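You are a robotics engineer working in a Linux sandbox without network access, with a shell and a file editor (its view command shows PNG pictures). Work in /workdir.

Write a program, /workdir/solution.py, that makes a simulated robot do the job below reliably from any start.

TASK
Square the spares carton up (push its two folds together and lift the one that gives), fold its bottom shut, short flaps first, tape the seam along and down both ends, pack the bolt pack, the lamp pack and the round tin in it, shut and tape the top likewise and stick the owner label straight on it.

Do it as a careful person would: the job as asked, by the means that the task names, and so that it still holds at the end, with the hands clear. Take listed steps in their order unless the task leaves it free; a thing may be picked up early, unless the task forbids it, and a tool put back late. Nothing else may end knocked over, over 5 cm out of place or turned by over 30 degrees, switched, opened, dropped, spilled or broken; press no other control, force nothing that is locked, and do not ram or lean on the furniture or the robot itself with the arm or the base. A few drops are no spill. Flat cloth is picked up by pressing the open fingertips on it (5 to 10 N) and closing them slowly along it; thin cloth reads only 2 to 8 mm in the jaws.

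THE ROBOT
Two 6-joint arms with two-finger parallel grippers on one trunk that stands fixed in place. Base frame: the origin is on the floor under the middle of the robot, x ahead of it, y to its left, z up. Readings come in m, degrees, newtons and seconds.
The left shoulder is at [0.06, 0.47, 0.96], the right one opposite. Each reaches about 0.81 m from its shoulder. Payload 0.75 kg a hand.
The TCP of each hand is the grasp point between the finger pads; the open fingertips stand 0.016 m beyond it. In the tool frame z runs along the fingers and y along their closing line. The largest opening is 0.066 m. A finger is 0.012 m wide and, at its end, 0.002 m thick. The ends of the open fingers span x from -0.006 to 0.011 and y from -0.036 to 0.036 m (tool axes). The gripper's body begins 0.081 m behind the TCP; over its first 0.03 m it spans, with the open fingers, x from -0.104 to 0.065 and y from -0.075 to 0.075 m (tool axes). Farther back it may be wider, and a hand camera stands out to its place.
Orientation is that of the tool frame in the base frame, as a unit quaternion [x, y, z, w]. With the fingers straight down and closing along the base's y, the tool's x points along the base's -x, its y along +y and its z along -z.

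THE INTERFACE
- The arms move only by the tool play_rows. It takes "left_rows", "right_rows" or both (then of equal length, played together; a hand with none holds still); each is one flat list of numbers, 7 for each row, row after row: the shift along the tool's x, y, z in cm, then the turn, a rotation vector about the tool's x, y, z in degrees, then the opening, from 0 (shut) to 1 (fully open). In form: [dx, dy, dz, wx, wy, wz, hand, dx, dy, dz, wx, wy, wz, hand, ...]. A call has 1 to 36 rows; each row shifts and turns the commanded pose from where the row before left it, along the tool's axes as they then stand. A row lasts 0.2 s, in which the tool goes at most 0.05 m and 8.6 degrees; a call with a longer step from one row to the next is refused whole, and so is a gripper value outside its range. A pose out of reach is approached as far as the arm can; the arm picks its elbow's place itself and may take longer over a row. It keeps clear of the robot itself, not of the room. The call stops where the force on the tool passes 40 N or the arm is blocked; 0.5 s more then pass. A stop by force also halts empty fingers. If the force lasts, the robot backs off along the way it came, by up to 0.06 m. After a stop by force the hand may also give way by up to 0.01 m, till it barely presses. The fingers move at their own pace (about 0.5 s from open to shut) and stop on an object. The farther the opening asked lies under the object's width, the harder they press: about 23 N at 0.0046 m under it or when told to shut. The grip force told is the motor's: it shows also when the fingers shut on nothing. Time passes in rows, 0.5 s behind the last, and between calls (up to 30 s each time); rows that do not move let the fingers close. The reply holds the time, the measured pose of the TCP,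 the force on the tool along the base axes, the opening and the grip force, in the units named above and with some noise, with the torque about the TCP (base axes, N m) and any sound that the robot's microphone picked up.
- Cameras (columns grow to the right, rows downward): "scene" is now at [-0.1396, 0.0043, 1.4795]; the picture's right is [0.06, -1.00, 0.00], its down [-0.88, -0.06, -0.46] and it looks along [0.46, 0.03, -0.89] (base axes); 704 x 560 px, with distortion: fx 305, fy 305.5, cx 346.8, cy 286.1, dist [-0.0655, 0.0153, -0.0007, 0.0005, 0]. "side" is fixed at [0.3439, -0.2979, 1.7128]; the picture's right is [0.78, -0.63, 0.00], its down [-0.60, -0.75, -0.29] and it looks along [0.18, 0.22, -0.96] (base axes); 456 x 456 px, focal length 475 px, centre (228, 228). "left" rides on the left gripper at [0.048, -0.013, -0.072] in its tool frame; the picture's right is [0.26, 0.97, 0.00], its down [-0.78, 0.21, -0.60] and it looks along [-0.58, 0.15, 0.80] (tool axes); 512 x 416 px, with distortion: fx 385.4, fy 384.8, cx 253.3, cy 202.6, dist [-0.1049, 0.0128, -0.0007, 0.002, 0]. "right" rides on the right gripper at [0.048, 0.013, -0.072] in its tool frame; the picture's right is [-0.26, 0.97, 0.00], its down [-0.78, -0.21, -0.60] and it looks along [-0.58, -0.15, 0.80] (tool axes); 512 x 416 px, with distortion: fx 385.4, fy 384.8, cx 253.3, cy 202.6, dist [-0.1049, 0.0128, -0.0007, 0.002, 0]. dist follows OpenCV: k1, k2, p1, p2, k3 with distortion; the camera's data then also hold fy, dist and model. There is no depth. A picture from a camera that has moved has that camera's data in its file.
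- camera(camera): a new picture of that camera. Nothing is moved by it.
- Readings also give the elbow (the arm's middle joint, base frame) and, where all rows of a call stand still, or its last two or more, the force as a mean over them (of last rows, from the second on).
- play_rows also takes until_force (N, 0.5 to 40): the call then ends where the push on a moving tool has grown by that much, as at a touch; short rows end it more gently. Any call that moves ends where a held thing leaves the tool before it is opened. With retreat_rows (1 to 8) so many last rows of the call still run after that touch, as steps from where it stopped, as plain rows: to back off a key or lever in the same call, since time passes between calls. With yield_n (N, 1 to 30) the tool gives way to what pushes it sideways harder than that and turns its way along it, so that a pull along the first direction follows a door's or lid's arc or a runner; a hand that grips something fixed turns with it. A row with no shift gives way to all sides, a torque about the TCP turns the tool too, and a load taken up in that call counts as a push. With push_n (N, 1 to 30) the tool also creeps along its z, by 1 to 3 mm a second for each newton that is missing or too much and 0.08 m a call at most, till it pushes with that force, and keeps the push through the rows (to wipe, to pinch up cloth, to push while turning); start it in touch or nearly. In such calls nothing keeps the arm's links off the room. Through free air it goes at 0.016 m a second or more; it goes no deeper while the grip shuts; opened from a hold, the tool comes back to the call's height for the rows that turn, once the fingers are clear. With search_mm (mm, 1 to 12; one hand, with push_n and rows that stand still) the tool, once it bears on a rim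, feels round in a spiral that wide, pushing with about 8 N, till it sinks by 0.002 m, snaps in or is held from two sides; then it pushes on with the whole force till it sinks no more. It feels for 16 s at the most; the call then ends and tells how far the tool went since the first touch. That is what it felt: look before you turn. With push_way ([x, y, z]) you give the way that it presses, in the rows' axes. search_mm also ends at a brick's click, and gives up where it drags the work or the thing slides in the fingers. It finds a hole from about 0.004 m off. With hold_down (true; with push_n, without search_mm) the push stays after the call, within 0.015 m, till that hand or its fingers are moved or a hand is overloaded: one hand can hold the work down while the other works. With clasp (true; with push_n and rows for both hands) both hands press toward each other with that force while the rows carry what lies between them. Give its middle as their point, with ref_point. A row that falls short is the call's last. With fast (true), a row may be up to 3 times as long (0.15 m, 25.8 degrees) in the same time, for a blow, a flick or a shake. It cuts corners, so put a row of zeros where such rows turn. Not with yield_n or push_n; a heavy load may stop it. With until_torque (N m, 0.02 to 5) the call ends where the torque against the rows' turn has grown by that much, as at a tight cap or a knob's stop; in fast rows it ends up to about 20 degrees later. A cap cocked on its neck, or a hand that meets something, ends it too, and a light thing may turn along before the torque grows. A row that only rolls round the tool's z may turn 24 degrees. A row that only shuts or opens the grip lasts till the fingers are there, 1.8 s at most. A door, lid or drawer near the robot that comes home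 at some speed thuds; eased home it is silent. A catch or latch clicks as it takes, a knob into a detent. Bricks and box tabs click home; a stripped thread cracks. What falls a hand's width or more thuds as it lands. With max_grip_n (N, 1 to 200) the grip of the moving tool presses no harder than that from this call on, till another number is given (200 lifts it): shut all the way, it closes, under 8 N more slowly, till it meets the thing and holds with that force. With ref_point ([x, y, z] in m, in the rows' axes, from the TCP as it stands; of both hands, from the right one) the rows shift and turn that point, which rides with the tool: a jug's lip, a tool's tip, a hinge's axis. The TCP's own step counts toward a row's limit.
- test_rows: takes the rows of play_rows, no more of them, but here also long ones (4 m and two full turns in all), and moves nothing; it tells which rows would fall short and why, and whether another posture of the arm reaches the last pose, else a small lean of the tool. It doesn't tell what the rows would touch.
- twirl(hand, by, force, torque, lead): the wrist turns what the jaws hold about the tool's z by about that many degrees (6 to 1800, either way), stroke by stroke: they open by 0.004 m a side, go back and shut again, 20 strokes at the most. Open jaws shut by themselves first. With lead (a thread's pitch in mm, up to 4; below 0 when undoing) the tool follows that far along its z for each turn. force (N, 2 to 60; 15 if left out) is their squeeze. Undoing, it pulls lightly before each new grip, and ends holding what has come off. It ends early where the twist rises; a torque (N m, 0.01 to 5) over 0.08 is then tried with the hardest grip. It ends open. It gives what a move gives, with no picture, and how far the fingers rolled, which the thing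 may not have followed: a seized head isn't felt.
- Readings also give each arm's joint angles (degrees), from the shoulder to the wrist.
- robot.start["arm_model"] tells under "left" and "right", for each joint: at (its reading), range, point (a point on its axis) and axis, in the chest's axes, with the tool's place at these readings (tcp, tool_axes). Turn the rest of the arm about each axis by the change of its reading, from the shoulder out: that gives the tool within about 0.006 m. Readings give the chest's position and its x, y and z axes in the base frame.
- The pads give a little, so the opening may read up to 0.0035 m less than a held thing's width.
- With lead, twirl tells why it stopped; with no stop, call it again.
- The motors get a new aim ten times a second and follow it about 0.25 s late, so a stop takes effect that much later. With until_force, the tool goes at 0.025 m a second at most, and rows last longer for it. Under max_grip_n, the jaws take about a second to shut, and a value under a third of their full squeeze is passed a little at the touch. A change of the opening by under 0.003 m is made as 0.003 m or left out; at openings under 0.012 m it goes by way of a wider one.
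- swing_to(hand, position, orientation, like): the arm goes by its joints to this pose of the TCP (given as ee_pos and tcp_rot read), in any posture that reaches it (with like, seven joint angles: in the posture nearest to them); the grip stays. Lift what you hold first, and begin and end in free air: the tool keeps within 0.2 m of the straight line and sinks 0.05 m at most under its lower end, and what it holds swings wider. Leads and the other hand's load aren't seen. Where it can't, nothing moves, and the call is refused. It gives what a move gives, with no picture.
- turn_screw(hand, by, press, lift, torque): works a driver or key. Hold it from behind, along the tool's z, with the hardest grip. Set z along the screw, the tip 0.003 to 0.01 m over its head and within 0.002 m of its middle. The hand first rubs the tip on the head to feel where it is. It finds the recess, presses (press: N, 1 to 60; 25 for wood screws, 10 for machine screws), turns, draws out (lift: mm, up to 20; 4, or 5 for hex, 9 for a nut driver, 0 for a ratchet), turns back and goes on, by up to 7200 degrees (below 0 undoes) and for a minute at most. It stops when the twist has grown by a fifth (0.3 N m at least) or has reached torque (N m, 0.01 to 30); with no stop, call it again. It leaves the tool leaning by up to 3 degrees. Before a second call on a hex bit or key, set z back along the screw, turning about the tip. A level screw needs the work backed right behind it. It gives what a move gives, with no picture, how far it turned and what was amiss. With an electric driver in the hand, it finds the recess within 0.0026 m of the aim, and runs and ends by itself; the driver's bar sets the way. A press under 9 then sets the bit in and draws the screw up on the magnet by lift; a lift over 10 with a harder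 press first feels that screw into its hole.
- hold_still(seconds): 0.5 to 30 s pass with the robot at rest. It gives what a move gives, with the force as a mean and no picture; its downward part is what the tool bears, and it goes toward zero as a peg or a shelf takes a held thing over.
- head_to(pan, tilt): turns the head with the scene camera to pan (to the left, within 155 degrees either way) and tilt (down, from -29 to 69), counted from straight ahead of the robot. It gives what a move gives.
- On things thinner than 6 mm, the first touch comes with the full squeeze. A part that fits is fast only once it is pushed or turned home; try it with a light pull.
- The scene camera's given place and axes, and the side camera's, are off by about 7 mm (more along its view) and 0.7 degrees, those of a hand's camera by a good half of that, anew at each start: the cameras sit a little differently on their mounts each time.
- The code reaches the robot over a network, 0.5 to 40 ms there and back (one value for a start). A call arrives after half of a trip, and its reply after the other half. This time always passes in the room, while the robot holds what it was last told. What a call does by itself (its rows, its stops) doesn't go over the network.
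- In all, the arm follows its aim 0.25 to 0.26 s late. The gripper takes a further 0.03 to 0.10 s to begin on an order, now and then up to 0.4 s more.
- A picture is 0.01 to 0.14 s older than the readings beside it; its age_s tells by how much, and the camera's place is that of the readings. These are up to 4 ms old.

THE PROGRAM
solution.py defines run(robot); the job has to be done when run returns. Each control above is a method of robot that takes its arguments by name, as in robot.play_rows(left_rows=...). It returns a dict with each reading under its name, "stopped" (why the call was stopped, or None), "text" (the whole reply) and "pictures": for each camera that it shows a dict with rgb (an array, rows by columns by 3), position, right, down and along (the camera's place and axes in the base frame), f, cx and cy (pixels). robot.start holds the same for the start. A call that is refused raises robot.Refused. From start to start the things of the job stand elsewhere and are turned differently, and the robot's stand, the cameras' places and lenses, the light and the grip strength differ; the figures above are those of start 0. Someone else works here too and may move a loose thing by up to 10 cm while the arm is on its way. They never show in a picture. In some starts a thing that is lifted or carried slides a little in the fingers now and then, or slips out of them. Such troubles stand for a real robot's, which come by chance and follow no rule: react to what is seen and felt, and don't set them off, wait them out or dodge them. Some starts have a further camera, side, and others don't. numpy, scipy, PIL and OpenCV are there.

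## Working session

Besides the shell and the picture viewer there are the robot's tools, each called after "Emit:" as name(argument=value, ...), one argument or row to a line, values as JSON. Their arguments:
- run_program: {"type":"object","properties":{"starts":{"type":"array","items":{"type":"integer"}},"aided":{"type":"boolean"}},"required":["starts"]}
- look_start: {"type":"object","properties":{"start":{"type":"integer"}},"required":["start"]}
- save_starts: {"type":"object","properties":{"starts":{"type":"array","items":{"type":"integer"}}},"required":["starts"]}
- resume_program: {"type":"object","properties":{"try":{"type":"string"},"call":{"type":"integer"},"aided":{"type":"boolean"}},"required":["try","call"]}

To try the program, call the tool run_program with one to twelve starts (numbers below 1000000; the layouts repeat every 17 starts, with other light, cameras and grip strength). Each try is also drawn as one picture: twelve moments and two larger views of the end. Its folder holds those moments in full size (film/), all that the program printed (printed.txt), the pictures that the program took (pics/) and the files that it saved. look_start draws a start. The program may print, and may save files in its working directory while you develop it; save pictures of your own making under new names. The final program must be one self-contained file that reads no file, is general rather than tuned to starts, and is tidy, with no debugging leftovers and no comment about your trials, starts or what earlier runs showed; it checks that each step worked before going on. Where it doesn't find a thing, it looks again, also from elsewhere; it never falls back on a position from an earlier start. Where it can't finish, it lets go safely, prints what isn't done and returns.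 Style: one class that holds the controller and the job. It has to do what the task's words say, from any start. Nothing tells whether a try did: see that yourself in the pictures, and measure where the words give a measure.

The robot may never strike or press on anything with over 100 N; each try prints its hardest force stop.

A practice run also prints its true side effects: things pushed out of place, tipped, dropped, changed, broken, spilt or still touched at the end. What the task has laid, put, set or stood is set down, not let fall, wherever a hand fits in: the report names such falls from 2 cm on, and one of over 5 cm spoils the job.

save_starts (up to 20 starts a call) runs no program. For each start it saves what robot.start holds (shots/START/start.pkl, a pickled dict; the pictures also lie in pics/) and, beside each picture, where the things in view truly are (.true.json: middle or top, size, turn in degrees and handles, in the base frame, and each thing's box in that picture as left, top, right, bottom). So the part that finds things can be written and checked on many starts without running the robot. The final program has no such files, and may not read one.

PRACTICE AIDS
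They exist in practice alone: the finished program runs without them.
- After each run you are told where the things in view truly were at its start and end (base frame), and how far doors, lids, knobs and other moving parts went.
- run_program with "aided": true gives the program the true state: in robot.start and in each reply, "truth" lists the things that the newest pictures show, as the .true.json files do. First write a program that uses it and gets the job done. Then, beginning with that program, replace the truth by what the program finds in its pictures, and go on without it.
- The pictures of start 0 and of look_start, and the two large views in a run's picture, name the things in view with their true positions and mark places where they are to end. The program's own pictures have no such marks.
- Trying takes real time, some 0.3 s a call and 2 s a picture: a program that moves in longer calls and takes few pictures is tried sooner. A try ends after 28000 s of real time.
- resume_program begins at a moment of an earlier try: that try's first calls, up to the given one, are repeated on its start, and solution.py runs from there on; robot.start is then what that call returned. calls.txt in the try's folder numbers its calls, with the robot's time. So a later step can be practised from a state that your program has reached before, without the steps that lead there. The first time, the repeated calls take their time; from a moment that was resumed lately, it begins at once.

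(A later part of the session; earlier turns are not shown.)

```bash
cd /workdir && sed -n 420,835p final.py
```

```text
def pack_kind(name, colour):
    size = GOODS[name][0]
    return kind(size[2] / 2, {colour: 1.0, 'white': 0.7}, [slab(*size)], range(-90, 90, 12), [body(O, I, size)])


HANDLE = np.vstack([block((-0.153, -0.024), (-0.028, -0.006), (-0.012, 0.012)),
                    block((-0.153, -0.024), (-0.024, -0.01), (-0.017, 0.017))])
KINDS = {
    'leaflet': kind(0.1335, {'white': 1.0}, [slab(0.002, 0.42, 0.297) @ ry(26).T], range(-40, 41, 10),
                    [body(O, ry(26), (0.01, 0.42, 0.297))]),
    'gun': kind(0.029, {'orange': 1.0, 'red': 1.0}, [ROLL + drum(0.0535, -0.028, 0.025), HANDLE], range(-90, 91, 10),
                [body((0.07, 0, 0), I, (0.17, 0.125, 0.058)), body((-0.085, -0.017, -0.006), I, (0.136, 0.024, 0.046))]),
    'label': kind(0.075, {'white': 1.0}, [slab(0.114, 0.076, 0.0004)], range(-60, 61, 10),
                  [body(-0.037 * Z, I, (0.114, 0.076, 0.076))]),
    'bolt pack': pack_kind('bolt pack', 'red'),
    'lamp pack': pack_kind('lamp pack', 'blue'),
    'round tin': kind(0.0155, {'green': 1.0, 'white': 0.8}, [drum(0.0277, -0.0155, 0.0155)], [0],
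                      [body(O, rz(turn), (0.055, 0.028, 0.031)) for turn in (0, 60, 120)]),
}
FEEDER = body((0.026, 0, -0.0375), I, (0.12, 0.12, 0.075))


def ramp(value, low, high):
    return np.clip((value - low) / (high - low), 0, 1)


def coloured(view, weights):
    """For each pixel, from 0 to 1, how well it has one of the colours."""
    rgb = cv2.GaussianBlur(view.rgb.astype(np.float32), (0, 0), 0.7) + 6
    a, b = np.log(rgb[..., 0] / rgb[..., 1]), np.log(rgb[..., 1] / rgb[..., 2])
    grey = np.abs(a - 0.02) + np.abs(b - 0.03) < 0.15
    if grey.any():
        a, b = a - np.median(a[grey]), b - np.median(b[grey])
    bright = np.clip(np.percentile(rgb.min(2), 99.5), 135, 200)
    maps = {'brown': ramp(b, 0.12, 0.24) * ramp(a, 0.04, 0.12) * ramp(1.6 * b - a, 0, 0.1),
            'orange': ramp(b, 0.5, 0.7) * ramp(a, 0.25, 0.35),
            'red': ramp(a - 1.3 * b, 0.06, 0.25) * ramp(a, 0.08, 0.25),
            'blue': ramp(-a - b, 0.2, 0.45) * ramp(-b, 0.05, 0.15),
            'green': ramp(-a, 0.06, 0.2) * ramp(b, -0.02, 0.08),
            'white': ramp(rgb.min(2) / bright, 0.53, 0.75) * ramp(np.abs(a) + np.abs(b), 0.45, 0.25)}
    return np.minimum(sum(weight * maps[name] for name, weight in weights.items()), 1).astype(np.float32)


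def showing(view, colours, points):
    """The share of the unhidden ones of some points at which a view shows the colours."""
    pixels = project(view, points)
    seen = sample(view.free * 255, pixels) > 200
    return float(sample(coloured(view, colours), pixels)[seen].mean()) if seen.any() else 0.0


def tints(view, points):
    """The ratios of red to green and of green to blue at some points, as logarithms."""
    return np.diff(np.log(sample(cv2.GaussianBlur(view.rgb, (0, 0), 1), project(view, points)) + 6.0))


def silhouette(view, parts, grow=0):
    return np.max([np.zeros_like(view.free)] + [outline_mask(view, part, grow) for part in parts], axis=0)


def search(view, likely, free, model, guesses):
    """Slides each guess (x, y, ...) of a model over the table, and returns the one that covers the colour best."""
    image, best = np.pad((likely - 0.5) * free, 150), (-np.inf, guesses[0])
    for x in guesses:
        parts = model(x)
        mask, middle = silhouette(view, parts), np.vstack(parts).mean(0)
        rim = cv2.dilate(mask, np.ones((7, 7)))
        left, top, width, height = cv2.boundingRect(rim)
        if mask.any():
            template = (1.5 * mask - 0.5 * rim)[top:top + height, left:left + width].astype(np.float32)
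            spots = level_grid(0.18, 0.95, -0.62, 0.62, middle[2], 0.003).reshape(-1, 3)
            score = sample(cv2.matchTemplate(image, template, cv2.TM_CCORR),
                           project(view, spots) - project(view, middle) + [left + 150, top + 150])
            if score.max() > best[0]:
                best = (score.max(), np.array([*(x[:2] + (spots[score.argmax()] - middle)[:2]), *x[2:]]))
    return best[1]


def outline(view, free, parts):
    """Points along the visible outline of convex parts, as weights of their corners, with outward normals."""
    corners, weights, normals, first = np.vstack(parts), [], [], 0
    for part in parts:
        local = (part - view.p) @ view.R
        if local[:, 2].min() > 0.01:
            flat = (local[:, :2] / local[:, 2:]).astype(np.float32)
            hull = cv2.convexHull(flat, returnPoints=False).ravel()
            for i, j in zip(hull, np.roll(hull, -1)):
                count = int(np.linalg.norm(part[j] - part[i]) / 0.004)
                for t in (np.arange(count) + 0.5) / max(count, 1):
                    weights.append(np.bincount([first + i, first + j], [1 - t, t], len(corners)))
                    normals.append(unit((flat[j] - flat[i])[::-1] * [1, -1]))
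        first += len(part)
    weights, normals = np.reshape(weights, (-1, len(corners))), np.reshape(normals, (-1, 2))
    if len(weights):
        pixels = project(view, weights @ corners)
        keep = (sample(free * (1 - silhouette(view, parts)) * 255, pixels + 2.5 * normals) > 200)
        keep &= sample(free * 255, pixels - 2 * normals) > 200
        weights, normals = weights[keep], normals[keep]
    return weights, normals


def edge_offsets(view, likely, pixels, normals, reach):
    """How far along each normal, in pixels, the colour ends at an edge; NaN where it does not."""
    steps = np.arange(-int(2 * reach) - 8, int(2 * reach) + 9) / 2
    line = pixels[:, None] + steps[:, None] * normals[:, None]
    beside = (normals[:, ::-1] * [1, -1])[:, None]
    rgb = sum(sample(view.rgb, line + k * beside).astype(float) for k in (-1, 0, 1)) / 3
    slope = np.linalg.norm(np.roll(rgb, -1, 1) - np.roll(rgb, 1, 1), axis=2)
    colour = sample(likely, line)
    inside, outside = (np.mean([np.roll(colour, side * k, 1) for k in span], 0)
                       for side, span in ((1, range(1, 7)), (-1, range(3, 9))))
    score = (np.sqrt(slope) * (inside - outside) * (1 - 0.3 * (steps / reach) ** 2))[:, 8:-8]
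    rows, k = np.arange(len(pixels)), score.argmax(1) + 8
    for _ in range(3):
        k = k + np.argmax([slope[rows, k + d] for d in (-1, 0, 1)], 0) - 1
    offsets = steps[k] + np.clip(peak(*(slope[rows, k + d] for d in (-1, 0, 1))), -1, 1) / 2
    return np.where(score.max(1) > 0.8, offsets, np.nan)


def fit_outline(sights, model, guess, spread):
    """Fits a model to its outline in (view, colour, unhidden) sights. Returns it and the share of outline met."""
    x, spread = np.array(guess, float), np.array(spread, float)
    for reach in (0.016, 0.01, 0.006, 0.004):
        parts = model(x)
        corners = np.vstack(parts)
        nudged = [np.vstack(model(x + 0.02 * step)) for step in np.diag(spread)]
        slopes, misses = [np.zeros((0, len(x)))], [np.zeros(0)]
        for view, likely, free in sights:
            weights, normals = outline(view, free, parts)
            if len(weights):
                pixels = project(view, weights @ corners)
                metres = np.maximum((weights @ corners - view.p) @ view.R[:, 2], 0.05) / view.K[0, 0]
                offsets = edge_offsets(view, likely, pixels, normals, max(2.0, reach / np.median(metres)))
                misses.append(offsets * metres)
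                slopes.append(np.column_stack([((project(view, weights @ c) - pixels) * normals).sum(1) * metres / 0.02
                                               for c in nudged]))
        misses = np.concatenate(misses)
        met, step = ~np.isnan(misses), np.zeros(len(x))
        J, miss = np.vstack(slopes)[met], misses[met]
        if len(miss) < 12:
            return x, 0.0
        for scale in reach * np.array([1, 0.5, 0.3, 0.25, 0.25]):
            trust = 1 / (1 + ((miss - J @ step) / scale) ** 2) / 0.003 ** 2
            step = np.linalg.solve(J.T * trust @ J + np.eye(len(x)), J.T * trust @ miss + (guess - x) / spread)
        x = x + step * spread
    return x, (np.abs(miss - J @ step) < 0.003).sum() / max(len(misses), 32)


def match(sights, model, guess, variants, spread):
    """Fits a model where it is expected and, if that is not convincing, where a search of the first sight finds it."""
    near, view = fit_outline(sights, model, guess, spread), sights[0][0]
    if near[1] > 0.85:
        return near
    x = view.p + view.R[:, 2] * (TABLE - view.p[2]) / min(view.R[2, 2], -0.3)
    for _ in range(2):
        x = search(*sights[0], model, [np.array([*x[:2], *variant]) for variant in variants])
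    far = fit_outline(sights, model, x, spread)
    return far if far[1] > near[1] + 0.05 else near


def placing(parts, height):
    """The model of a level thing: its parts for a given x, y and heading."""
    return lambda x: [[x[0], x[1], height] + part @ rz(x[2]).T for part in parts]


def rested(box, x):
    """The carton on the table at a given x and y, with a further turn, a corner angle and further folds of the flaps."""
    box = carton([x[0], x[1], 0], rz(x[2]) @ box.R, x[3], box.flaps)
    box.p[2] = TABLE - min(corners_of(part)[:, 2].min() for part in panels(box))
    box.flaps[0, :len(x) - 4] += x[4:]
    return box
class Packer:
    """The controller of both arms, and the job."""

    def __init__(self, robot):
        self.robot = robot
        self.reply = robot.start
        self.head = None
        self.box = None
        self.edge = 0.19
        self.depth = None
        self.gun_grip = None
        self.things = {}
        self.sounds = ''
        self.arm = {}
        for hand in HANDS:
            arm = self.arm[hand] = SimpleNamespace(
                offset=np.zeros(6), shift=np.zeros(3), mount=np.zeros(6), slip=np.zeros(6), push=np.zeros(3),
                load=(0.0, np.zeros(3)), held=np.zeros((0, 3)), nose=np.zeros(3), back=None, grip=self.width(hand),
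                command=self.reading(hand))
            arm.q = self.joints(hand)

    # -------------------------------------------------------------- the arms

    def reading(self, hand):
        return (np.array(self.reply[hand + '_ee_pos']),
                Rotation.from_quat(self.reply[hand + '_tcp_rot']).as_matrix())

    def width(self, hand):
        return float(self.reply[hand + '_gripper_width'])

    def force(self, hand):
        return np.array(self.reply[hand + '_force'])

    def read_joints(self, hand):
        """The joint readings, sharpened by the finer reading of the TCP."""
        q = np.delete(np.array(self.reply[hand + '_joint angles'], float), 2)
        p, _, points, axes = chain(hand, q)
        J = np.radians(np.cross(axes, p - points).T)
        return q + J.T @ np.linalg.solve(J @ J.T + 4e-6 * np.eye(3), self.reading(hand)[0] - p)

    def joints(self, hand):
        return self.read_joints(hand) + self.arm[hand].offset

    def placed(self, hand, q):
        p, R = fk(hand, q)
        return p + self.arm[hand].shift, R

    def pose(self, hand):
        """Where the tool truly is."""
        return self.placed(hand, self.joints(hand))

    def aim(self, hand):
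        """Where the tool was last sent."""
        return self.placed(hand, self.arm[hand].q)

    def miss(self, hand):
        return self.pose(hand)[0] - self.aim(hand)[0]

    def solve(self, hand, p, R, near=None):
        return ik(hand, p - self.arm[hand].shift, R, near)

    def lead(self, hand, q, slip, push):
        """How far the command must lead the joints against friction, weight and a wanted push."""
        p, R, points, axes = chain(hand, q)
        mass, centre = self.arm[hand].load

        def torque(at, force):
            return (np.cross(at - points, force) * axes).sum(1)

        own = (torque((points[1] + points[2]) / 2, -7.85 * Z) * [1, 1, 0, 0, 0, 0]
               + torque((points[2] + points[3]) / 2, -7.36 * Z) * [1, 1, 1, 0, 0, 0]
               + torque(points[3] + R @ [-0.015, 0, 0.09], -7.36 * Z))
        carried = torque(p + R @ centre, -9.81 * mass * Z)
        return (slip * (FRICTION + LOAD_FRICTION * np.abs(own + carried)) - DROOP * own
                + np.degrees((torque(p + R @ self.arm[hand].nose, push) - carried) / STIFFNESS))

    def rows_for(self, paths):
        """The rows for lists of (joints, opening, push) of equal length, and the step that each row belongs to."""
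        rows, steps = {hand: [] for hand in paths}, []
        for k, states in enumerate(zip(*paths.values())):
            moves = {}
            for hand, (q, grip, push) in zip(paths, states):
                arm = self.arm[hand]
                arm.slip, arm.q, arm.push = np.clip(arm.slip + (q - arm.q) / 0.15, -1, 1), q, push
                (p0, R0), arm.command = arm.command, fk(hand, q - arm.offset + self.lead(hand, q, arm.slip, push))
                moves[hand] = (R0, arm.command[0] - p0, turn_of(R0.T @ arm.command[1]), np.clip(grip / JAW, 0, 1))
            parts = 1 + int(max(max(np.linalg.norm(d) / 0.049, np.linalg.norm(w) / 8.5) for _, d, w, _ in moves.values()))
            steps += [k] * parts
            for hand, (R0, d, w, opening) in moves.items():
                rows[hand] += [[*((R0 @ turned(w * i / parts)).T @ d * 100 / parts), *(w / parts), opening]
                               for i in range(parts)]
        return rows, steps

    def play(self, paths, **options):
        """Plays lists of (joints, opening, push), one list a hand. Returns why it stopped, or None.

        A flap that gives way in the jaws counts with the robot as a lost thing; the hands go on after such a stop."""
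        count, self.sounds = max(len(path) for path in paths.values()), ''
        paths = {hand: path + path[-1:] * (count - len(path)) for hand, path in paths.items()}
        for _ in range(6):
            rows, steps = self.rows_for(paths)
            for part in np.array_split(np.arange(len(steps)), -(-len(steps) // 36)):
                self.reply = self.robot.play_rows(
                    **{hand + '_rows': [float(v) for i in part for v in rows[hand][i]] for hand in paths}, **options)
                self.sounds += ' '.join(re.findall('heard: (.*)', self.reply['text']))
                short = re.search(r'out of reach.*?row (\d+)', self.reply['text'])
                stopped = self.reply['stopped'] or (short and 'a pose was out of reach')
                if stopped:
                    break
            row = re.search(r'stopped in row (\d+)', self.reply['text']) or short
            last = part[min(int(row[1]), len(part)) - 1 if row else -1]
            for hand in paths:
                self.arm[hand].grip = rows[hand][last][6] * JAW
            if stopped:
                self.take_over(paths, HANDS if self.reply['stopped'] else paths)
            if 'left the tool' not in str(stopped):
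                break
            for hand in paths:
                if len(self.arm[hand].held):
                    self.reply = self.robot.hold_still(seconds=1.0)
                    if self.width(hand) < 0.012:
                        self.unload(hand)
                        raise RuntimeError(f'the {hand} hand lost what it held')
            paths = {hand: path[steps[last]:] for hand, path in paths.items()}
        return stopped

    def take_over(self, moving, halted):
        """Starts afresh from the measured poses, as the robot does after a stop; a resting hand presses again."""
        for hand in halted:
            arm = self.arm[hand]
            arm.command = self.reading(hand)
            if hand in moving:
                arm.q, arm.slip, arm.push = self.joints(hand), np.zeros(6), np.zeros(3)
        for hand in set(halted) - set(moving):
            arm = self.arm[hand]
            rows, _ = self.rows_for({hand: [(arm.q, arm.grip, arm.push)]})
            self.reply = self.robot.play_rows(**{hand + '_rows': np.ravel(rows[hand]).tolist()})

    def swing_to(self, hand, q):
        """Goes to a posture by the robot's own way. Returns why it stopped, or None."""
        arm = self.arm[hand]
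        aim = q - arm.offset + self.lead(hand, q, arm.slip, O)
        p, R = fk(hand, aim)
        self.reply = self.robot.swing_to(hand=hand, position=p.tolist(), like=np.insert(aim, 2, 0).tolist(),
                                         orientation=Rotation.from_matrix(R).as_quat().tolist())
        arm.q, arm.command = q, (p, R)
        if self.reply['stopped']:
            self.take_over([hand], HANDS)
        return self.reply['stopped']

    def traverse(self, hand, path):
        """Plays one hand's path; where the wrist is nearly straight, rows leave its way open, so it goes by its joints."""
        skipped = []
        for straight, steps in itertools.groupby(path, lambda step: abs(step[0][4]) < 13):
            steps = list(steps)
            if straight:
                skipped = steps
                continue
            try:
                stopped = skipped and self.swing_to(hand, steps[0][0])
            except self.robot.Refused:
                stopped = self.play({hand: skipped})
            stopped = stopped or self.play({hand: steps})
            if stopped:
                return stopped
        return None

    def plan(self, goals, speed, spin, start=None):
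        """Joint paths along straight lines through the waypoints, the hands in step; None if out of reach."""
        state, paths = {}, {hand: [] for hand in goals}
        for hand in goals:
            arm = self.arm[hand]
            q = arm.q if start is None else start[hand]
            state[hand] = (q, way(*self.placed(hand, q), arm.grip, arm.push))
        for k in range(max(len(ways) for ways in goals.values())):
            legs = {}
            for hand, ways in goals.items():
                a, b = state[hand][1], ways[min(k, len(ways) - 1)]
                legs[hand] = (a, b, turn_of(a.R.T @ b.R))
            count = max(1, int(np.ceil(5 * max(max(np.linalg.norm(b.p - a.p) / speed, np.linalg.norm(w) / spin)
                                               for a, b, w in legs.values()) - 1e-6)))
            for hand, (a, b, w) in legs.items():
                q, grip = state[hand][0], a.grip if b.grip is None else b.grip
                for t in np.arange(1, count + 1) / count:
                    before, q = q, self.solve(hand, a.p + t * (b.p - a.p), a.R @ turned(t * w), q)
                    if margin(q) < 0 or np.abs(q - before).max() > 50:
                        return None
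                    paths[hand].append((q, grip, a.push + t * (b.push - a.push)))
                state[hand] = (q, way(b.p, b.R, grip, b.push))
        return paths

    def move(self, speed=0.15, spin=35.0, options=None, **goals):
        """Moves one hand or both through waypoints. Returns why it stopped, or None."""
        goals = {hand: ways if isinstance(ways, list) else [ways] for hand, ways in goals.items()}
        paths = self.plan(goals, speed, spin)
        if paths is None:
            raise RuntimeError('a pose is out of reach of the ' + ' or '.join(goals) + ' arm')
        return self.play(paths, **(options or {}))

    def swing(self, **goals):
        """Moves by the joints to postures, given as (joints, opening)."""
        return self.play({hand: self.sweep(hand, self.arm[hand].q, q, self.arm[hand].grip if grip is None else grip)
                          for hand, (q, grip) in goals.items()})

    def trim(self, *hands, gain=0.7):
        """In free air: learns from the miss how the robot's command differs from the one kept here."""
        for hand in hands:
            arm = self.arm[hand]
            (p, R), (p0, R0) = fk(hand, self.read_joints(hand)), fk(hand, arm.q - arm.offset)
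            arm.command = (arm.command[0] + gain * (p - p0), turned(gain * turn_of(R @ R0.T)) @ arm.command[1])

    def settle(self, *hands, within=0.0012, tries=3):
        """In free air: corrects the hands until they are where they were sent."""
        for _ in range(tries):
            paths = {}
            for hand in hands:
                arm = self.arm[hand]
                if within < np.linalg.norm(self.miss(hand)) < 0.025:
                    self.trim(hand)
                    paths[hand] = [(arm.q, arm.grip, arm.push)]
                    arm.q = self.joints(hand)
            if not paths:
                return
            self.play(paths)

    def jaws(self, force=None, **openings):
        """Opens or shuts the jaws where they are."""
        options = {} if force is None else {'max_grip_n': force}
        return self.play({hand: [(self.arm[hand].q, grip, self.arm[hand].push)] * 2
                          for hand, grip in openings.items()}, **options)

    def shifted(self, hand, by, grip=None):
        p, R = self.aim(hand)
        return way(p + by, R, grip)

    def unload(self, hand):
        arm = self.arm[hand]
        arm.load, arm.held, arm.nose = (0.0, np.zeros(3)), np.zeros((0, 3)), np.zeros(3)

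    # ----------------------------------------------------------- calibration

    def look(self, camera):
        """A new picture, with the camera's true place and the robot's own parts masked."""
        view = view_of(self.robot.camera(camera=camera)['pictures'][camera])
```

```bash
cd /workdir && sed -n 835,1240p final.py
```

```text
        view = view_of(self.robot.camera(camera=camera)['pictures'][camera])
        view.camera = camera
        if camera == 'scene':
            self.mask_arms(view)
        else:
            view.read, view.opening = self.read_joints(camera), self.width(camera)
            self.place_camera(view)
            self.mask_arms(view)
        return view

    def camera_pose(self, hand, read):
        p, R = self.placed(hand, read + self.arm[hand].offset)
        c, C = mounted(hand, self.arm[hand].mount)
        return p + R @ c, R @ C

    def place_camera(self, view):
        view.p, view.R = self.camera_pose(view.camera, view.read)

    def arm_parts(self, hand, q, opening):
        """The arm as convex bodies, the fingers first."""
        p, R, points, axes = chain(hand, q)
        p, points = p + self.arm[hand].shift, points + self.arm[hand].shift
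        parts = [p + corners @ R.T for corners in (*finger_points(opening), *HAND_BLOCKS)]
        for a, b in ((points[3], points[2]), (points[2], points[1])):
            axes = frame(b - a, y=rz(SIDE[hand] * q[0]) @ Y)
            parts.append(a + block((-0.04, 0.04), (-0.04, 0.04), (-0.03, np.linalg.norm(b - a) + 0.03)) @ axes.T)
        return parts

    def mask_arms(self, view):
        if view.camera == 'scene' and self.head is not None:
            view.p, view.R = self.head
        for hand in HANDS:
            parts = self.arm_parts(hand, self.joints(hand), self.width(hand))
            own = hand == view.camera
            for corners in parts[:2] if own else parts:
                grow = (30 if self.head is None else 9) if own else 2 if view.camera == 'scene' else 6
                view.free &= 1 - outline_mask(view, corners, grow)

    def park(self, *hands):
        self.swing(**{hand: (PARKED, None) for hand in hands})
        self.trim(*hands, gain=0.5)

    def survey(self):
        """Looks the table over with both hands, and works out where the hands and cameras truly are."""
        self.reply = self.robot.head_to(pan=0, tilt=50)
        self.park(*HANDS)
        scene, views = self.look('scene'), []
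        for q in SURVEY:
            self.swing(left=(q, JAW), right=(q, JAW))
            self.trim(*HANDS, gain=0.3)
            views += [self.look(hand) for hand in HANDS]
        self.park(*HANDS)
        self.calibrate_arms(views)
        self.calibrate_head(scene, views)

    def calibrate_arms(self, views):
        first, second, ray1, ray2 = table_matches(views)
        spread = np.tile([1, 0.5, 0.5, 3, 3, 3, 0.005, 0.005, 0.005, 0.3, 0.3, 0.3, 0.001, 0.001, 0.002], 2)
        aims = {hand: self.arm[hand].q - self.arm[hand].offset for hand in HANDS}

        def misfit(x):
            for hand, values in zip(HANDS, np.split(x * spread, 2)):
                self.arm[hand].offset, self.arm[hand].mount, self.arm[hand].shift = np.split(values, [6, 12])
            p, R = (np.array(a) for a in zip(*(self.camera_pose(view.camera, view.read) for view in views)))

            def spot(k, ray):
                d = np.einsum('nij,nj->ni', R[k], ray)
                return (p[k] + d * ((TABLE - p[k, 2]) / d[:, 2])[:, None])[:, :2]

            return np.concatenate([(spot(first, ray1) - spot(second, ray2)).ravel() / 0.002, x])

        x = np.zeros(len(spread))
        for scale in (10.0, 0.5):
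            x = least_squares(misfit, x, loss='soft_l1', f_scale=scale, max_nfev=12).x
        miss = 0.002 * np.median(np.abs(misfit(x)))
        if miss > 0.0015:
            raise RuntimeError('the hand cameras disagree about the table')
        for hand in HANDS:
            self.arm[hand].q = aims[hand] + self.arm[hand].offset
        for view in views:
            self.place_camera(view)

    def calibrate_head(self, scene, views):
        """Fits the scene camera to the table as the hand cameras saw it."""
        step, half = 0.002, 22
        grid = level_grid(0.12, 1.05, -0.75, 0.75, TABLE, step)
        textures, seen = (np.sum(a, 0, dtype=np.float32) for a in zip(*(grain(v, grid, 1.4, 10) for v in views)))
        known = textures / np.maximum(seen, 1)
        p, R = scene.p, scene.R
        spread = np.array([0.008, 0.008, 0.008, 0.7, 0.7, 0.7])
        for reach in (22, 3):
            texture, bare = grain(scene, grid, 0.8, 10)
            spots, pixels = [], []
            edge = half + reach
            for i in range(edge, grid.shape[0] - edge, 18):
                for j in range(edge, grid.shape[1] - edge, 18):
                    patch = np.s_[i - half:i + half + 1, j - half:j + half + 1]
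                    if ((seen[patch] > 0) & (bare[patch] > 0)).mean() < 0.85:
                        continue
                    score = cv2.matchTemplate(texture[i - edge:i + edge + 1, j - edge:j + edge + 1], known[patch],
                                              cv2.TM_CCOEFF_NORMED)
                    a, b = np.unravel_index(score.argmax(), score.shape)
                    if score[a, b] > 0.55 and 0 < min(a, b) and max(a, b) < 2 * reach:
                        shift = np.array([a + peak(*score[a - 1:a + 2, b]), b + peak(*score[a, b - 1:b + 2]), reach])
                        spots.append(grid[i, j])
                        pixels.append(project(scene, grid[i, j] - step * (shift - reach)))
            if len(spots) < 20:
                raise RuntimeError('the scene camera does not show enough of the table')
            spots, pixels = np.array(spots), np.array(pixels)

            def misfit(x, keep):
                scene.p, scene.R = p + (x * spread)[:3], turned((x * spread)[3:]) @ R
                return np.concatenate([(project(scene, spots[keep]) - pixels[keep]).ravel() / 0.3, x])

            x, keep, every = np.zeros(6), np.ones(len(spots), bool), slice(None)
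            for limit in (4.0, 1.5, 1.0):
                x = least_squares(misfit, x, loss='soft_l1', f_scale=0.7, args=(keep,), max_nfev=30).x
                miss = np.linalg.norm(misfit(x, every)[:-6].reshape(-1, 2), axis=1)
                keep = miss < max(limit, np.median(miss))
        self.head = (scene.p, scene.R)

    # --------------------------------------------------------- keeping clear

    def links(self, hand, q):
        """Points along the forearm and the upper arm."""
        points = chain(hand, q)[2] + self.arm[hand].shift
        return np.vstack([np.linspace(points[3], points[2], 10), np.linspace(points[2], points[1], 8)[:5]])

    def room(self, hand, q, opening, bodies):
        """How far the arm in this posture, with what it holds, stays from the bodies."""
        p, R = self.placed(hand, q)
        points = p + np.vstack([hand_skin(opening), self.arm[hand].held]) @ R.T
        return min(gap(points, bodies), gap(self.links(hand, q), bodies) - 0.04)

    def other_arm(self, hand):
        other = HANDS[hand == 'left']
        arm = self.arm[other]
        p, R = self.placed(other, arm.q)
        shapes = [*finger_points(arm.grip), *HAND_BLOCKS] + [arm.held] * (len(arm.held) > 0)
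        bodies = [body(p + R @ (c.min(0) + c.max(0)) / 2, R, np.ptp(c, axis=0)) for c in shapes]
        joints = chain(other, arm.q)[2]
        return bodies + [body((a + b) / 2, frame(b - a, y=rz(SIDE[other] * arm.q[0]) @ Y), (0.08, 0.08, 0.36))
                         for a, b in ((joints[1], joints[2]), (joints[2], joints[3]))]

    def around(self, *but):
        """All that stands on the table, but for the things named."""
        bodies = [body(thing.p + thing.R @ part.p, thing.R @ part.R, part.size) for name, thing in self.things.items()
                  if name not in but for part in (KINDS[name].solids if name in KINDS else [FEEDER])]
        return bodies if 'carton' in but or self.box is None else bodies + panels(self.box)

    def eased(self, hand, w):
        """The waypoint, leant about the fingertips toward the shoulder as far as the arm's reach demands."""
        tip = w.p + TIP * w.R[:, 2]
        axis = unit(np.cross(w.R[:, 2], tip - SHOULDER[hand]))
        for lean in range(0, 60, 2):
            R = turned(lean * axis) @ w.R
            if np.linalg.norm(tip - (TIP + HAND) * R[:, 2] - SHOULDER[hand]) < 0.595:
                break
        return tip_way(tip, R, w.grip, w.push)

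    def follow(self, hand, ways, spare=5):
        """The postures in which the arm can go straight through all the waypoints, or None."""
        first = self.solve(hand, ways[0].p, ways[0].R)
        for q in () if first is None else sorted((first, flipped(first)), key=lambda q: abs(q[3]) - 60 * (q[4] > 0)):
            postures, fine = [], True
            for a, b in zip(ways[:1] + ways, ways):
                turn = turn_of(a.R.T @ b.R)
                count = 1 + int(max(np.linalg.norm(b.p - a.p) / 0.03, np.linalg.norm(turn) / 10))
                for t in np.arange(1, count + 1) / count:
                    if fine:
                        before, q = q, self.solve(hand, a.p + t * (b.p - a.p), a.R @ turned(t * turn), q)
                        fine = margin(q) > spare and abs(q[4]) > 13 and np.abs(q - before).max() < 45
                postures.append(q)
            if fine:
                return postures
        return None

    def choose(self, hand, options, bodies, enough=0.015):
        """Of (cost, waypoints, value) options: the value of the cheapest one in reach with enough room."""
        best = (-np.inf, None)
        for cost, ways, value in sorted(options, key=lambda option: option[0]):
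            score = enough - cost
            if score <= best[0]:
                break
            postures = self.follow(hand, ways)
            for q, w in zip(postures or (), ways):
                if score > best[0]:
                    score = min(score, self.room(hand, q, w.grip or 0.0, bodies) - cost)
            if postures and score > best[0]:
                best = (score, value, cost)
        if best[1] is None:
            raise RuntimeError(f'the {hand} arm does not reach the work')
        return best[1]

    def sweep(self, hand, q0, q1, grip):
        """A path that moves all joints evenly, but for the wrist's rolls, which rest while it straightens."""
        if q0[4] * q1[4] < 0 and np.abs(q1 - q0)[[3, 5]].max() > 1:
            a, b = (q0 + (q1 - q0) * np.clip((q0[4] - bend) / (q0[4] - q1[4]), 0, 1)
                    for bend in np.sign(q0[4]) * np.array([14, -14]))
            a[[3, 5]] = b[[3, 5]] = (a + b)[[3, 5]] / 2
            return self.sweep(hand, q0, a, grip) + self.sweep(hand, a, b, grip) + self.sweep(hand, b, q1, grip)
        poses = [fk(hand, q0 + t * (q1 - q0)) for t in np.linspace(0, 1, 9)]
        count = 1 + int(8 * max(max(np.linalg.norm(b[0] - a[0]) / 0.04, np.linalg.norm(turn_of(a[1].T @ b[1])) / 8)
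                                for a, b in zip(poses, poses[1:])))
        count = max(count, int(np.abs(q1 - q0).max() / 12))
        return [(q0 + (q1 - q0) * k / count, grip, np.zeros(3)) for k in range(1, count + 1)]

    def route(self, hand, goal, grip, bodies):
        """A path through free air to a posture, on which a load's weight does not turn it in the jaws."""
        start, (mass, centre) = self.arm[hand].q, self.arm[hand].load
        ends = [(self.placed(hand, q)[0], self.room(hand, q, grip, bodies) - 0.003) for q in (start, goal)]

        def clear(q, growth):
            need = min(room + growth * np.linalg.norm(self.placed(hand, q)[0] - p) for p, room in ends)
            return self.room(hand, q, grip, bodies) >= min(need, 0.025 + 0.03 * growth)

        def raised(q, by):
            p, R = self.placed(hand, q)
            return self.solve(hand, p + by * (Z + 0.3 * unit((SHOULDER[hand] - p) * [1, 1, 0])), R, q)

        detours = [[]]
        for by in (0.05, 0.1, 0.16, 0.24):
            detours += [[raised(goal, by)], [raised(start, by)], [raised(start, by), raised(goal, by)]]
        detours += [[PARKED], [STRETCHED]] + [[raised(start, by), PARKED, raised(goal, by)] for by in (0.05, 0.1, 0.16)]
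        chance = np.random.default_rng(0)
        detours += [[q + chance.normal(0, 18, 6) for q in (start, goal)] for _ in range(150)]
        for growth, bearable, count in ((0.25, 0.13, 50), (0, 0.13, None), (0, 0.17, None), (0, 0.3, None)):
            for detour in detours[:count]:
                if all(margin(q) > 0 for q in detour):
                    stops = [start, *detour, goal]
                    path = [step for a, b in zip(stops, stops[1:]) for step in self.sweep(hand, a, b, grip)]
                    postures = [start] + [step[0] for step in path]
                    postures += [(a + b) / 2 for a, b in zip(postures, postures[1:])]
                    if (all(9.81 * mass * abs(np.cross(centre, fk(hand, q)[1][2])[1]) < bearable for q in postures)
                            and all(clear(q, growth) for q in postures)):
                        return path
        raise RuntimeError(f'the {hand} arm finds no free way')

    def release(self, hand):
        """Opens a hand where it is and lifts it clear."""
        self.unload(hand)
        self.jaws(200, **{hand: min(JAW, self.width(hand) + 0.03)})
        self.move(**{hand: self.eased(hand, self.shifted(hand, 0.09 * Z))})

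    def travel(self, but=(), **goals):
        """Takes the hands through free air to the first of the waypoints ahead of them; for None, parks them."""
        starts, paths = {hand: self.arm[hand].q for hand in goals}, {}
        try:
            for hand, ways in goals.items():
                postures = [PARKED] if ways is None else self.follow(hand, ways) or self.follow(hand, ways, 0)
                if postures is None:
                    raise RuntimeError(f'a pose is out of reach of the {hand} arm')
                q, grip = postures[0], self.arm[hand].grip if ways is None or ways[0].grip is None else ways[0].grip
                paths[hand] = self.route(hand, q, grip, [*FURNITURE, *self.around(*but), *self.other_arm(hand)])
                self.arm[hand].q = q
            apart = len(paths) == 2 and all(abs(q[4]) >= 13 for path in paths.values() for q, _, _ in path)
            for k in range(max(map(len, paths.values())) if apart else 0):
                (q, grip, _), (self.arm['right'].q, _, _) = (paths[h][min(k, len(paths[h]) - 1)] for h in HANDS)
                apart = apart and self.room('left', q, grip, self.other_arm('left')) > 0.01
        finally:
            for hand, q in starts.items():
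                self.arm[hand].q = q
        if self.play(paths) if apart else any(self.traverse(hand, path) for hand, path in paths.items()):
            raise RuntimeError('an arm was stopped on its way')
        self.trim(*paths, gain=0.4)

    # ------------------------------------------------------ finding the things

    def sight(self, view, colours, *but):
        """A view, where it shows the colours, and where neither the arms nor other things than those named are.

        The table's wooden edge has the carton's colour, so a search for brown stays behind it."""
        others = silhouette(view, [corners_of(part) for part in self.around(*but)], 1)
        front = self.edge if 'brown' in colours else 0.19
        top, inner = (outline_mask(view, block((x, 0.98), (-0.62, 0.62), (TABLE,))) for x in (front, front + 0.008))
        return view, coloured(view, colours) * top, view.free * (1 - others) * inner

    def find_edge(self):
        """Notes how far out the table's front edge is."""
        view = self.look('scene')
        brown = coloured(view, {'brown': 1.0})
        for x in np.arange(0.19, 0.36, 0.002):
            line = project(view, [[x, y, TABLE] for y in np.outer((1, -1), np.linspace(0.28, 0.55, 28)).ravel()])
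            if sample(brown, line).mean() > 0.4:
                self.edge = x + 0.003

    def locate(self, name, view):
        """Looks for a thing in a view and notes its place. Tells whether it was there."""
        looks, old = KINDS[name], self.things.get(name, way((0.45, 0, 0), I))
        own = ('label', 'feeder') if name == 'label' else (name,)
        yaw = heading(old.R[:, 0])
        glare = {'brown': 1.0} if 'orange' in looks.colours and view.camera != 'scene' else {}
        sight, model = self.sight(view, {**looks.colours, **glare}, *own), placing(looks.parts, TABLE + looks.height)
        x, quality = match([sight], model, [*old.p[:2], yaw], [(turn,) for turn in looks.turns], (0.02, 0.02, 8))
        inside = silhouette(view, model(x)) * sight[2] > 0
        vivid = {colour: 1.0 for colour in looks.colours if colour != 'white'} or looks.colours
        if quality < 0.42 or coloured(view, vivid)[inside].sum() <= 0.06 * inside.sum():
            return False
        yaw += wrap(x[2] - yaw, 360 if name == 'gun' else 180) * (name != 'round tin')
        self.things.update(dict.fromkeys(own, way((*x[:2], TABLE + looks.height), rz(yaw))))
        return True

    def locate_carton(self, view, turns=(0,), skews=()):
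        """Looks for the carton in a view and notes its place, and its corner angle if some are given to try."""
        box = self.box
        x, quality = match([self.sight(view, {'brown': 1.0}, 'carton', 'leaflet', 'label', 'feeder', *GOODS)],
                           lambda x: [corners_of(part) for part in panels(rested(box, x))],
                           [*box.p[:2], 0, box.skew, 0, 0, 0, 0],
                           [(turn, skew, 0, 0, 0, 0) for turn in turns for skew in skews or (box.skew,)],
                           (0.02, 0.02, 6, 6 if skews else 0.3, *[0.3 + 3 * box.R[2, 2]] * 4))
        if quality > 0.5:
            self.box = rested(box, x[:4])
        return quality > 0.5

    def views(self, hands):
        """One new view after another: by the head, by the head with these hands out of the way, and by the hands."""
        yield self.look('scene')
        if hands:
            self.travel(**dict.fromkeys(hands))
        yield self.look('scene')
        for hand in hands:
            for q in SURVEY[[8, 6, 3]]:
                bodies = [*FURNITURE, *self.around(), *self.other_arm(hand)]
                if self.room(hand, q, JAW, bodies) > 0.02:
                    self.traverse(hand, self.route(hand, q, JAW, bodies))
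                    yield self.look(hand)
            self.travel(**{hand: None})

    def find(self, *names, hands=HANDS):
        missing = list(names)
        for view in self.views(hands):
            missing = [name for name in missing if not self.locate(name, view)]
            if not missing:
                return
        raise RuntimeError('the ' + ' and the '.join(missing) + ' cannot be found')

    def find_carton(self, turns=(-10, 0, 10), skews=(), hands=HANDS):
        if not any(self.locate_carton(view, turns, skews) for view in self.views(hands)):
            raise RuntimeError('the carton is not seen as it should be')

    def take_stock(self):
        """Finds the flat carton and all else on the table, and chooses how far out to work."""
        self.box = lying(np.array([0.45, 0.2, TABLE]), 0, 2)
        self.find_edge()
        self.find_carton(range(-30, 31, 6))
        self.find(*KINDS)
        self.depth = float(np.clip(self.things['leaflet'].p[0] - 0.25, 0.42, 0.45))

    def approach(self, hand, name, plan, camera=None):
        """Takes a hand to the first of the waypoints that a plan gives for a thing, and looks from there.

        Returns the plan, fitted to the thing's place as seen from close by; if the thing was moved, a new plan."""
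        for _ in range(5):
            (ways, *rest), old = plan(), self.things[name]
            self.travel(**{hand: ways})
            self.settle(hand)
            if not self.locate(name, self.look(camera or hand)):
                self.find(name, hands=(hand,))
            new = self.things[name]
            if alike(old, new):
                Q = new.R @ old.R.T
                return [way(new.p + Q @ (w.p - old.p), Q @ w.R, w.grip) for w in ways], *rest
        raise RuntimeError(f'the {name} does not stay where it is seen')

    def grasp(self, hand, name, plan, width, force):
        """Lowers the open hand round a thing as planned and grips it; where that fails, looks for it again."""
        for _ in range(4):
            ways, *rest = self.approach(hand, name, plan)
            seen = self.things[name]
            if not self.move(speed=0.06, options=CAUTIOUS, **{hand: ways[:2]}):
                self.locate(name, self.look(hand))
                if alike(seen, self.things[name]):
                    self.things[name] = seen
                    self.jaws(force, **{hand: 0.0})
                    if abs(self.width(hand) - width) < 0.008:
                        return ways, *rest
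            self.release(hand)
            self.travel(**{hand: None})
            self.find(name, hands=(hand,))
        raise RuntimeError(f'the {name} cannot be taken')

    def approach_carton(self, plan):
        """Takes the hands to the first waypoints of a plan, and plans anew if the carton was moved meanwhile."""
        old, (goals, *rest) = self.box, plan()
        self.travel(**goals)
        self.locate_carton(self.look('scene'), range(-30, 31, 10))
        new, self.box = self.box, old
        if not alike(old, new):
            self.travel(left=None, right=None)
            self.find_carton(range(-40, 41, 8))
            goals, *rest = plan()
            self.travel(**goals)
        return goals, *rest

    def inspect(self, hand, target, eyes):
        """A view of a spot from the first of the places to which the hand's camera can well be taken."""
        options = []
        for (k, eye), turn in itertools.product(enumerate(eyes), range(0, 360, 20)):
            w = moved(looking(hand, eye, target, rz(turn) @ X), 0, JAW)
            options.append((1e-3 * k, [w], [w]))
        self.travel(**{hand: self.choose(hand, options, [*FURNITURE, *self.around(), *self.other_arm(hand)], 0.03)})
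        return self.look(hand)

    # ------------------------------------------------- squaring the carton up

    def on_table(self, spot, R, grip, toward, lift=0.0, push=(0, 0, 0)):
```

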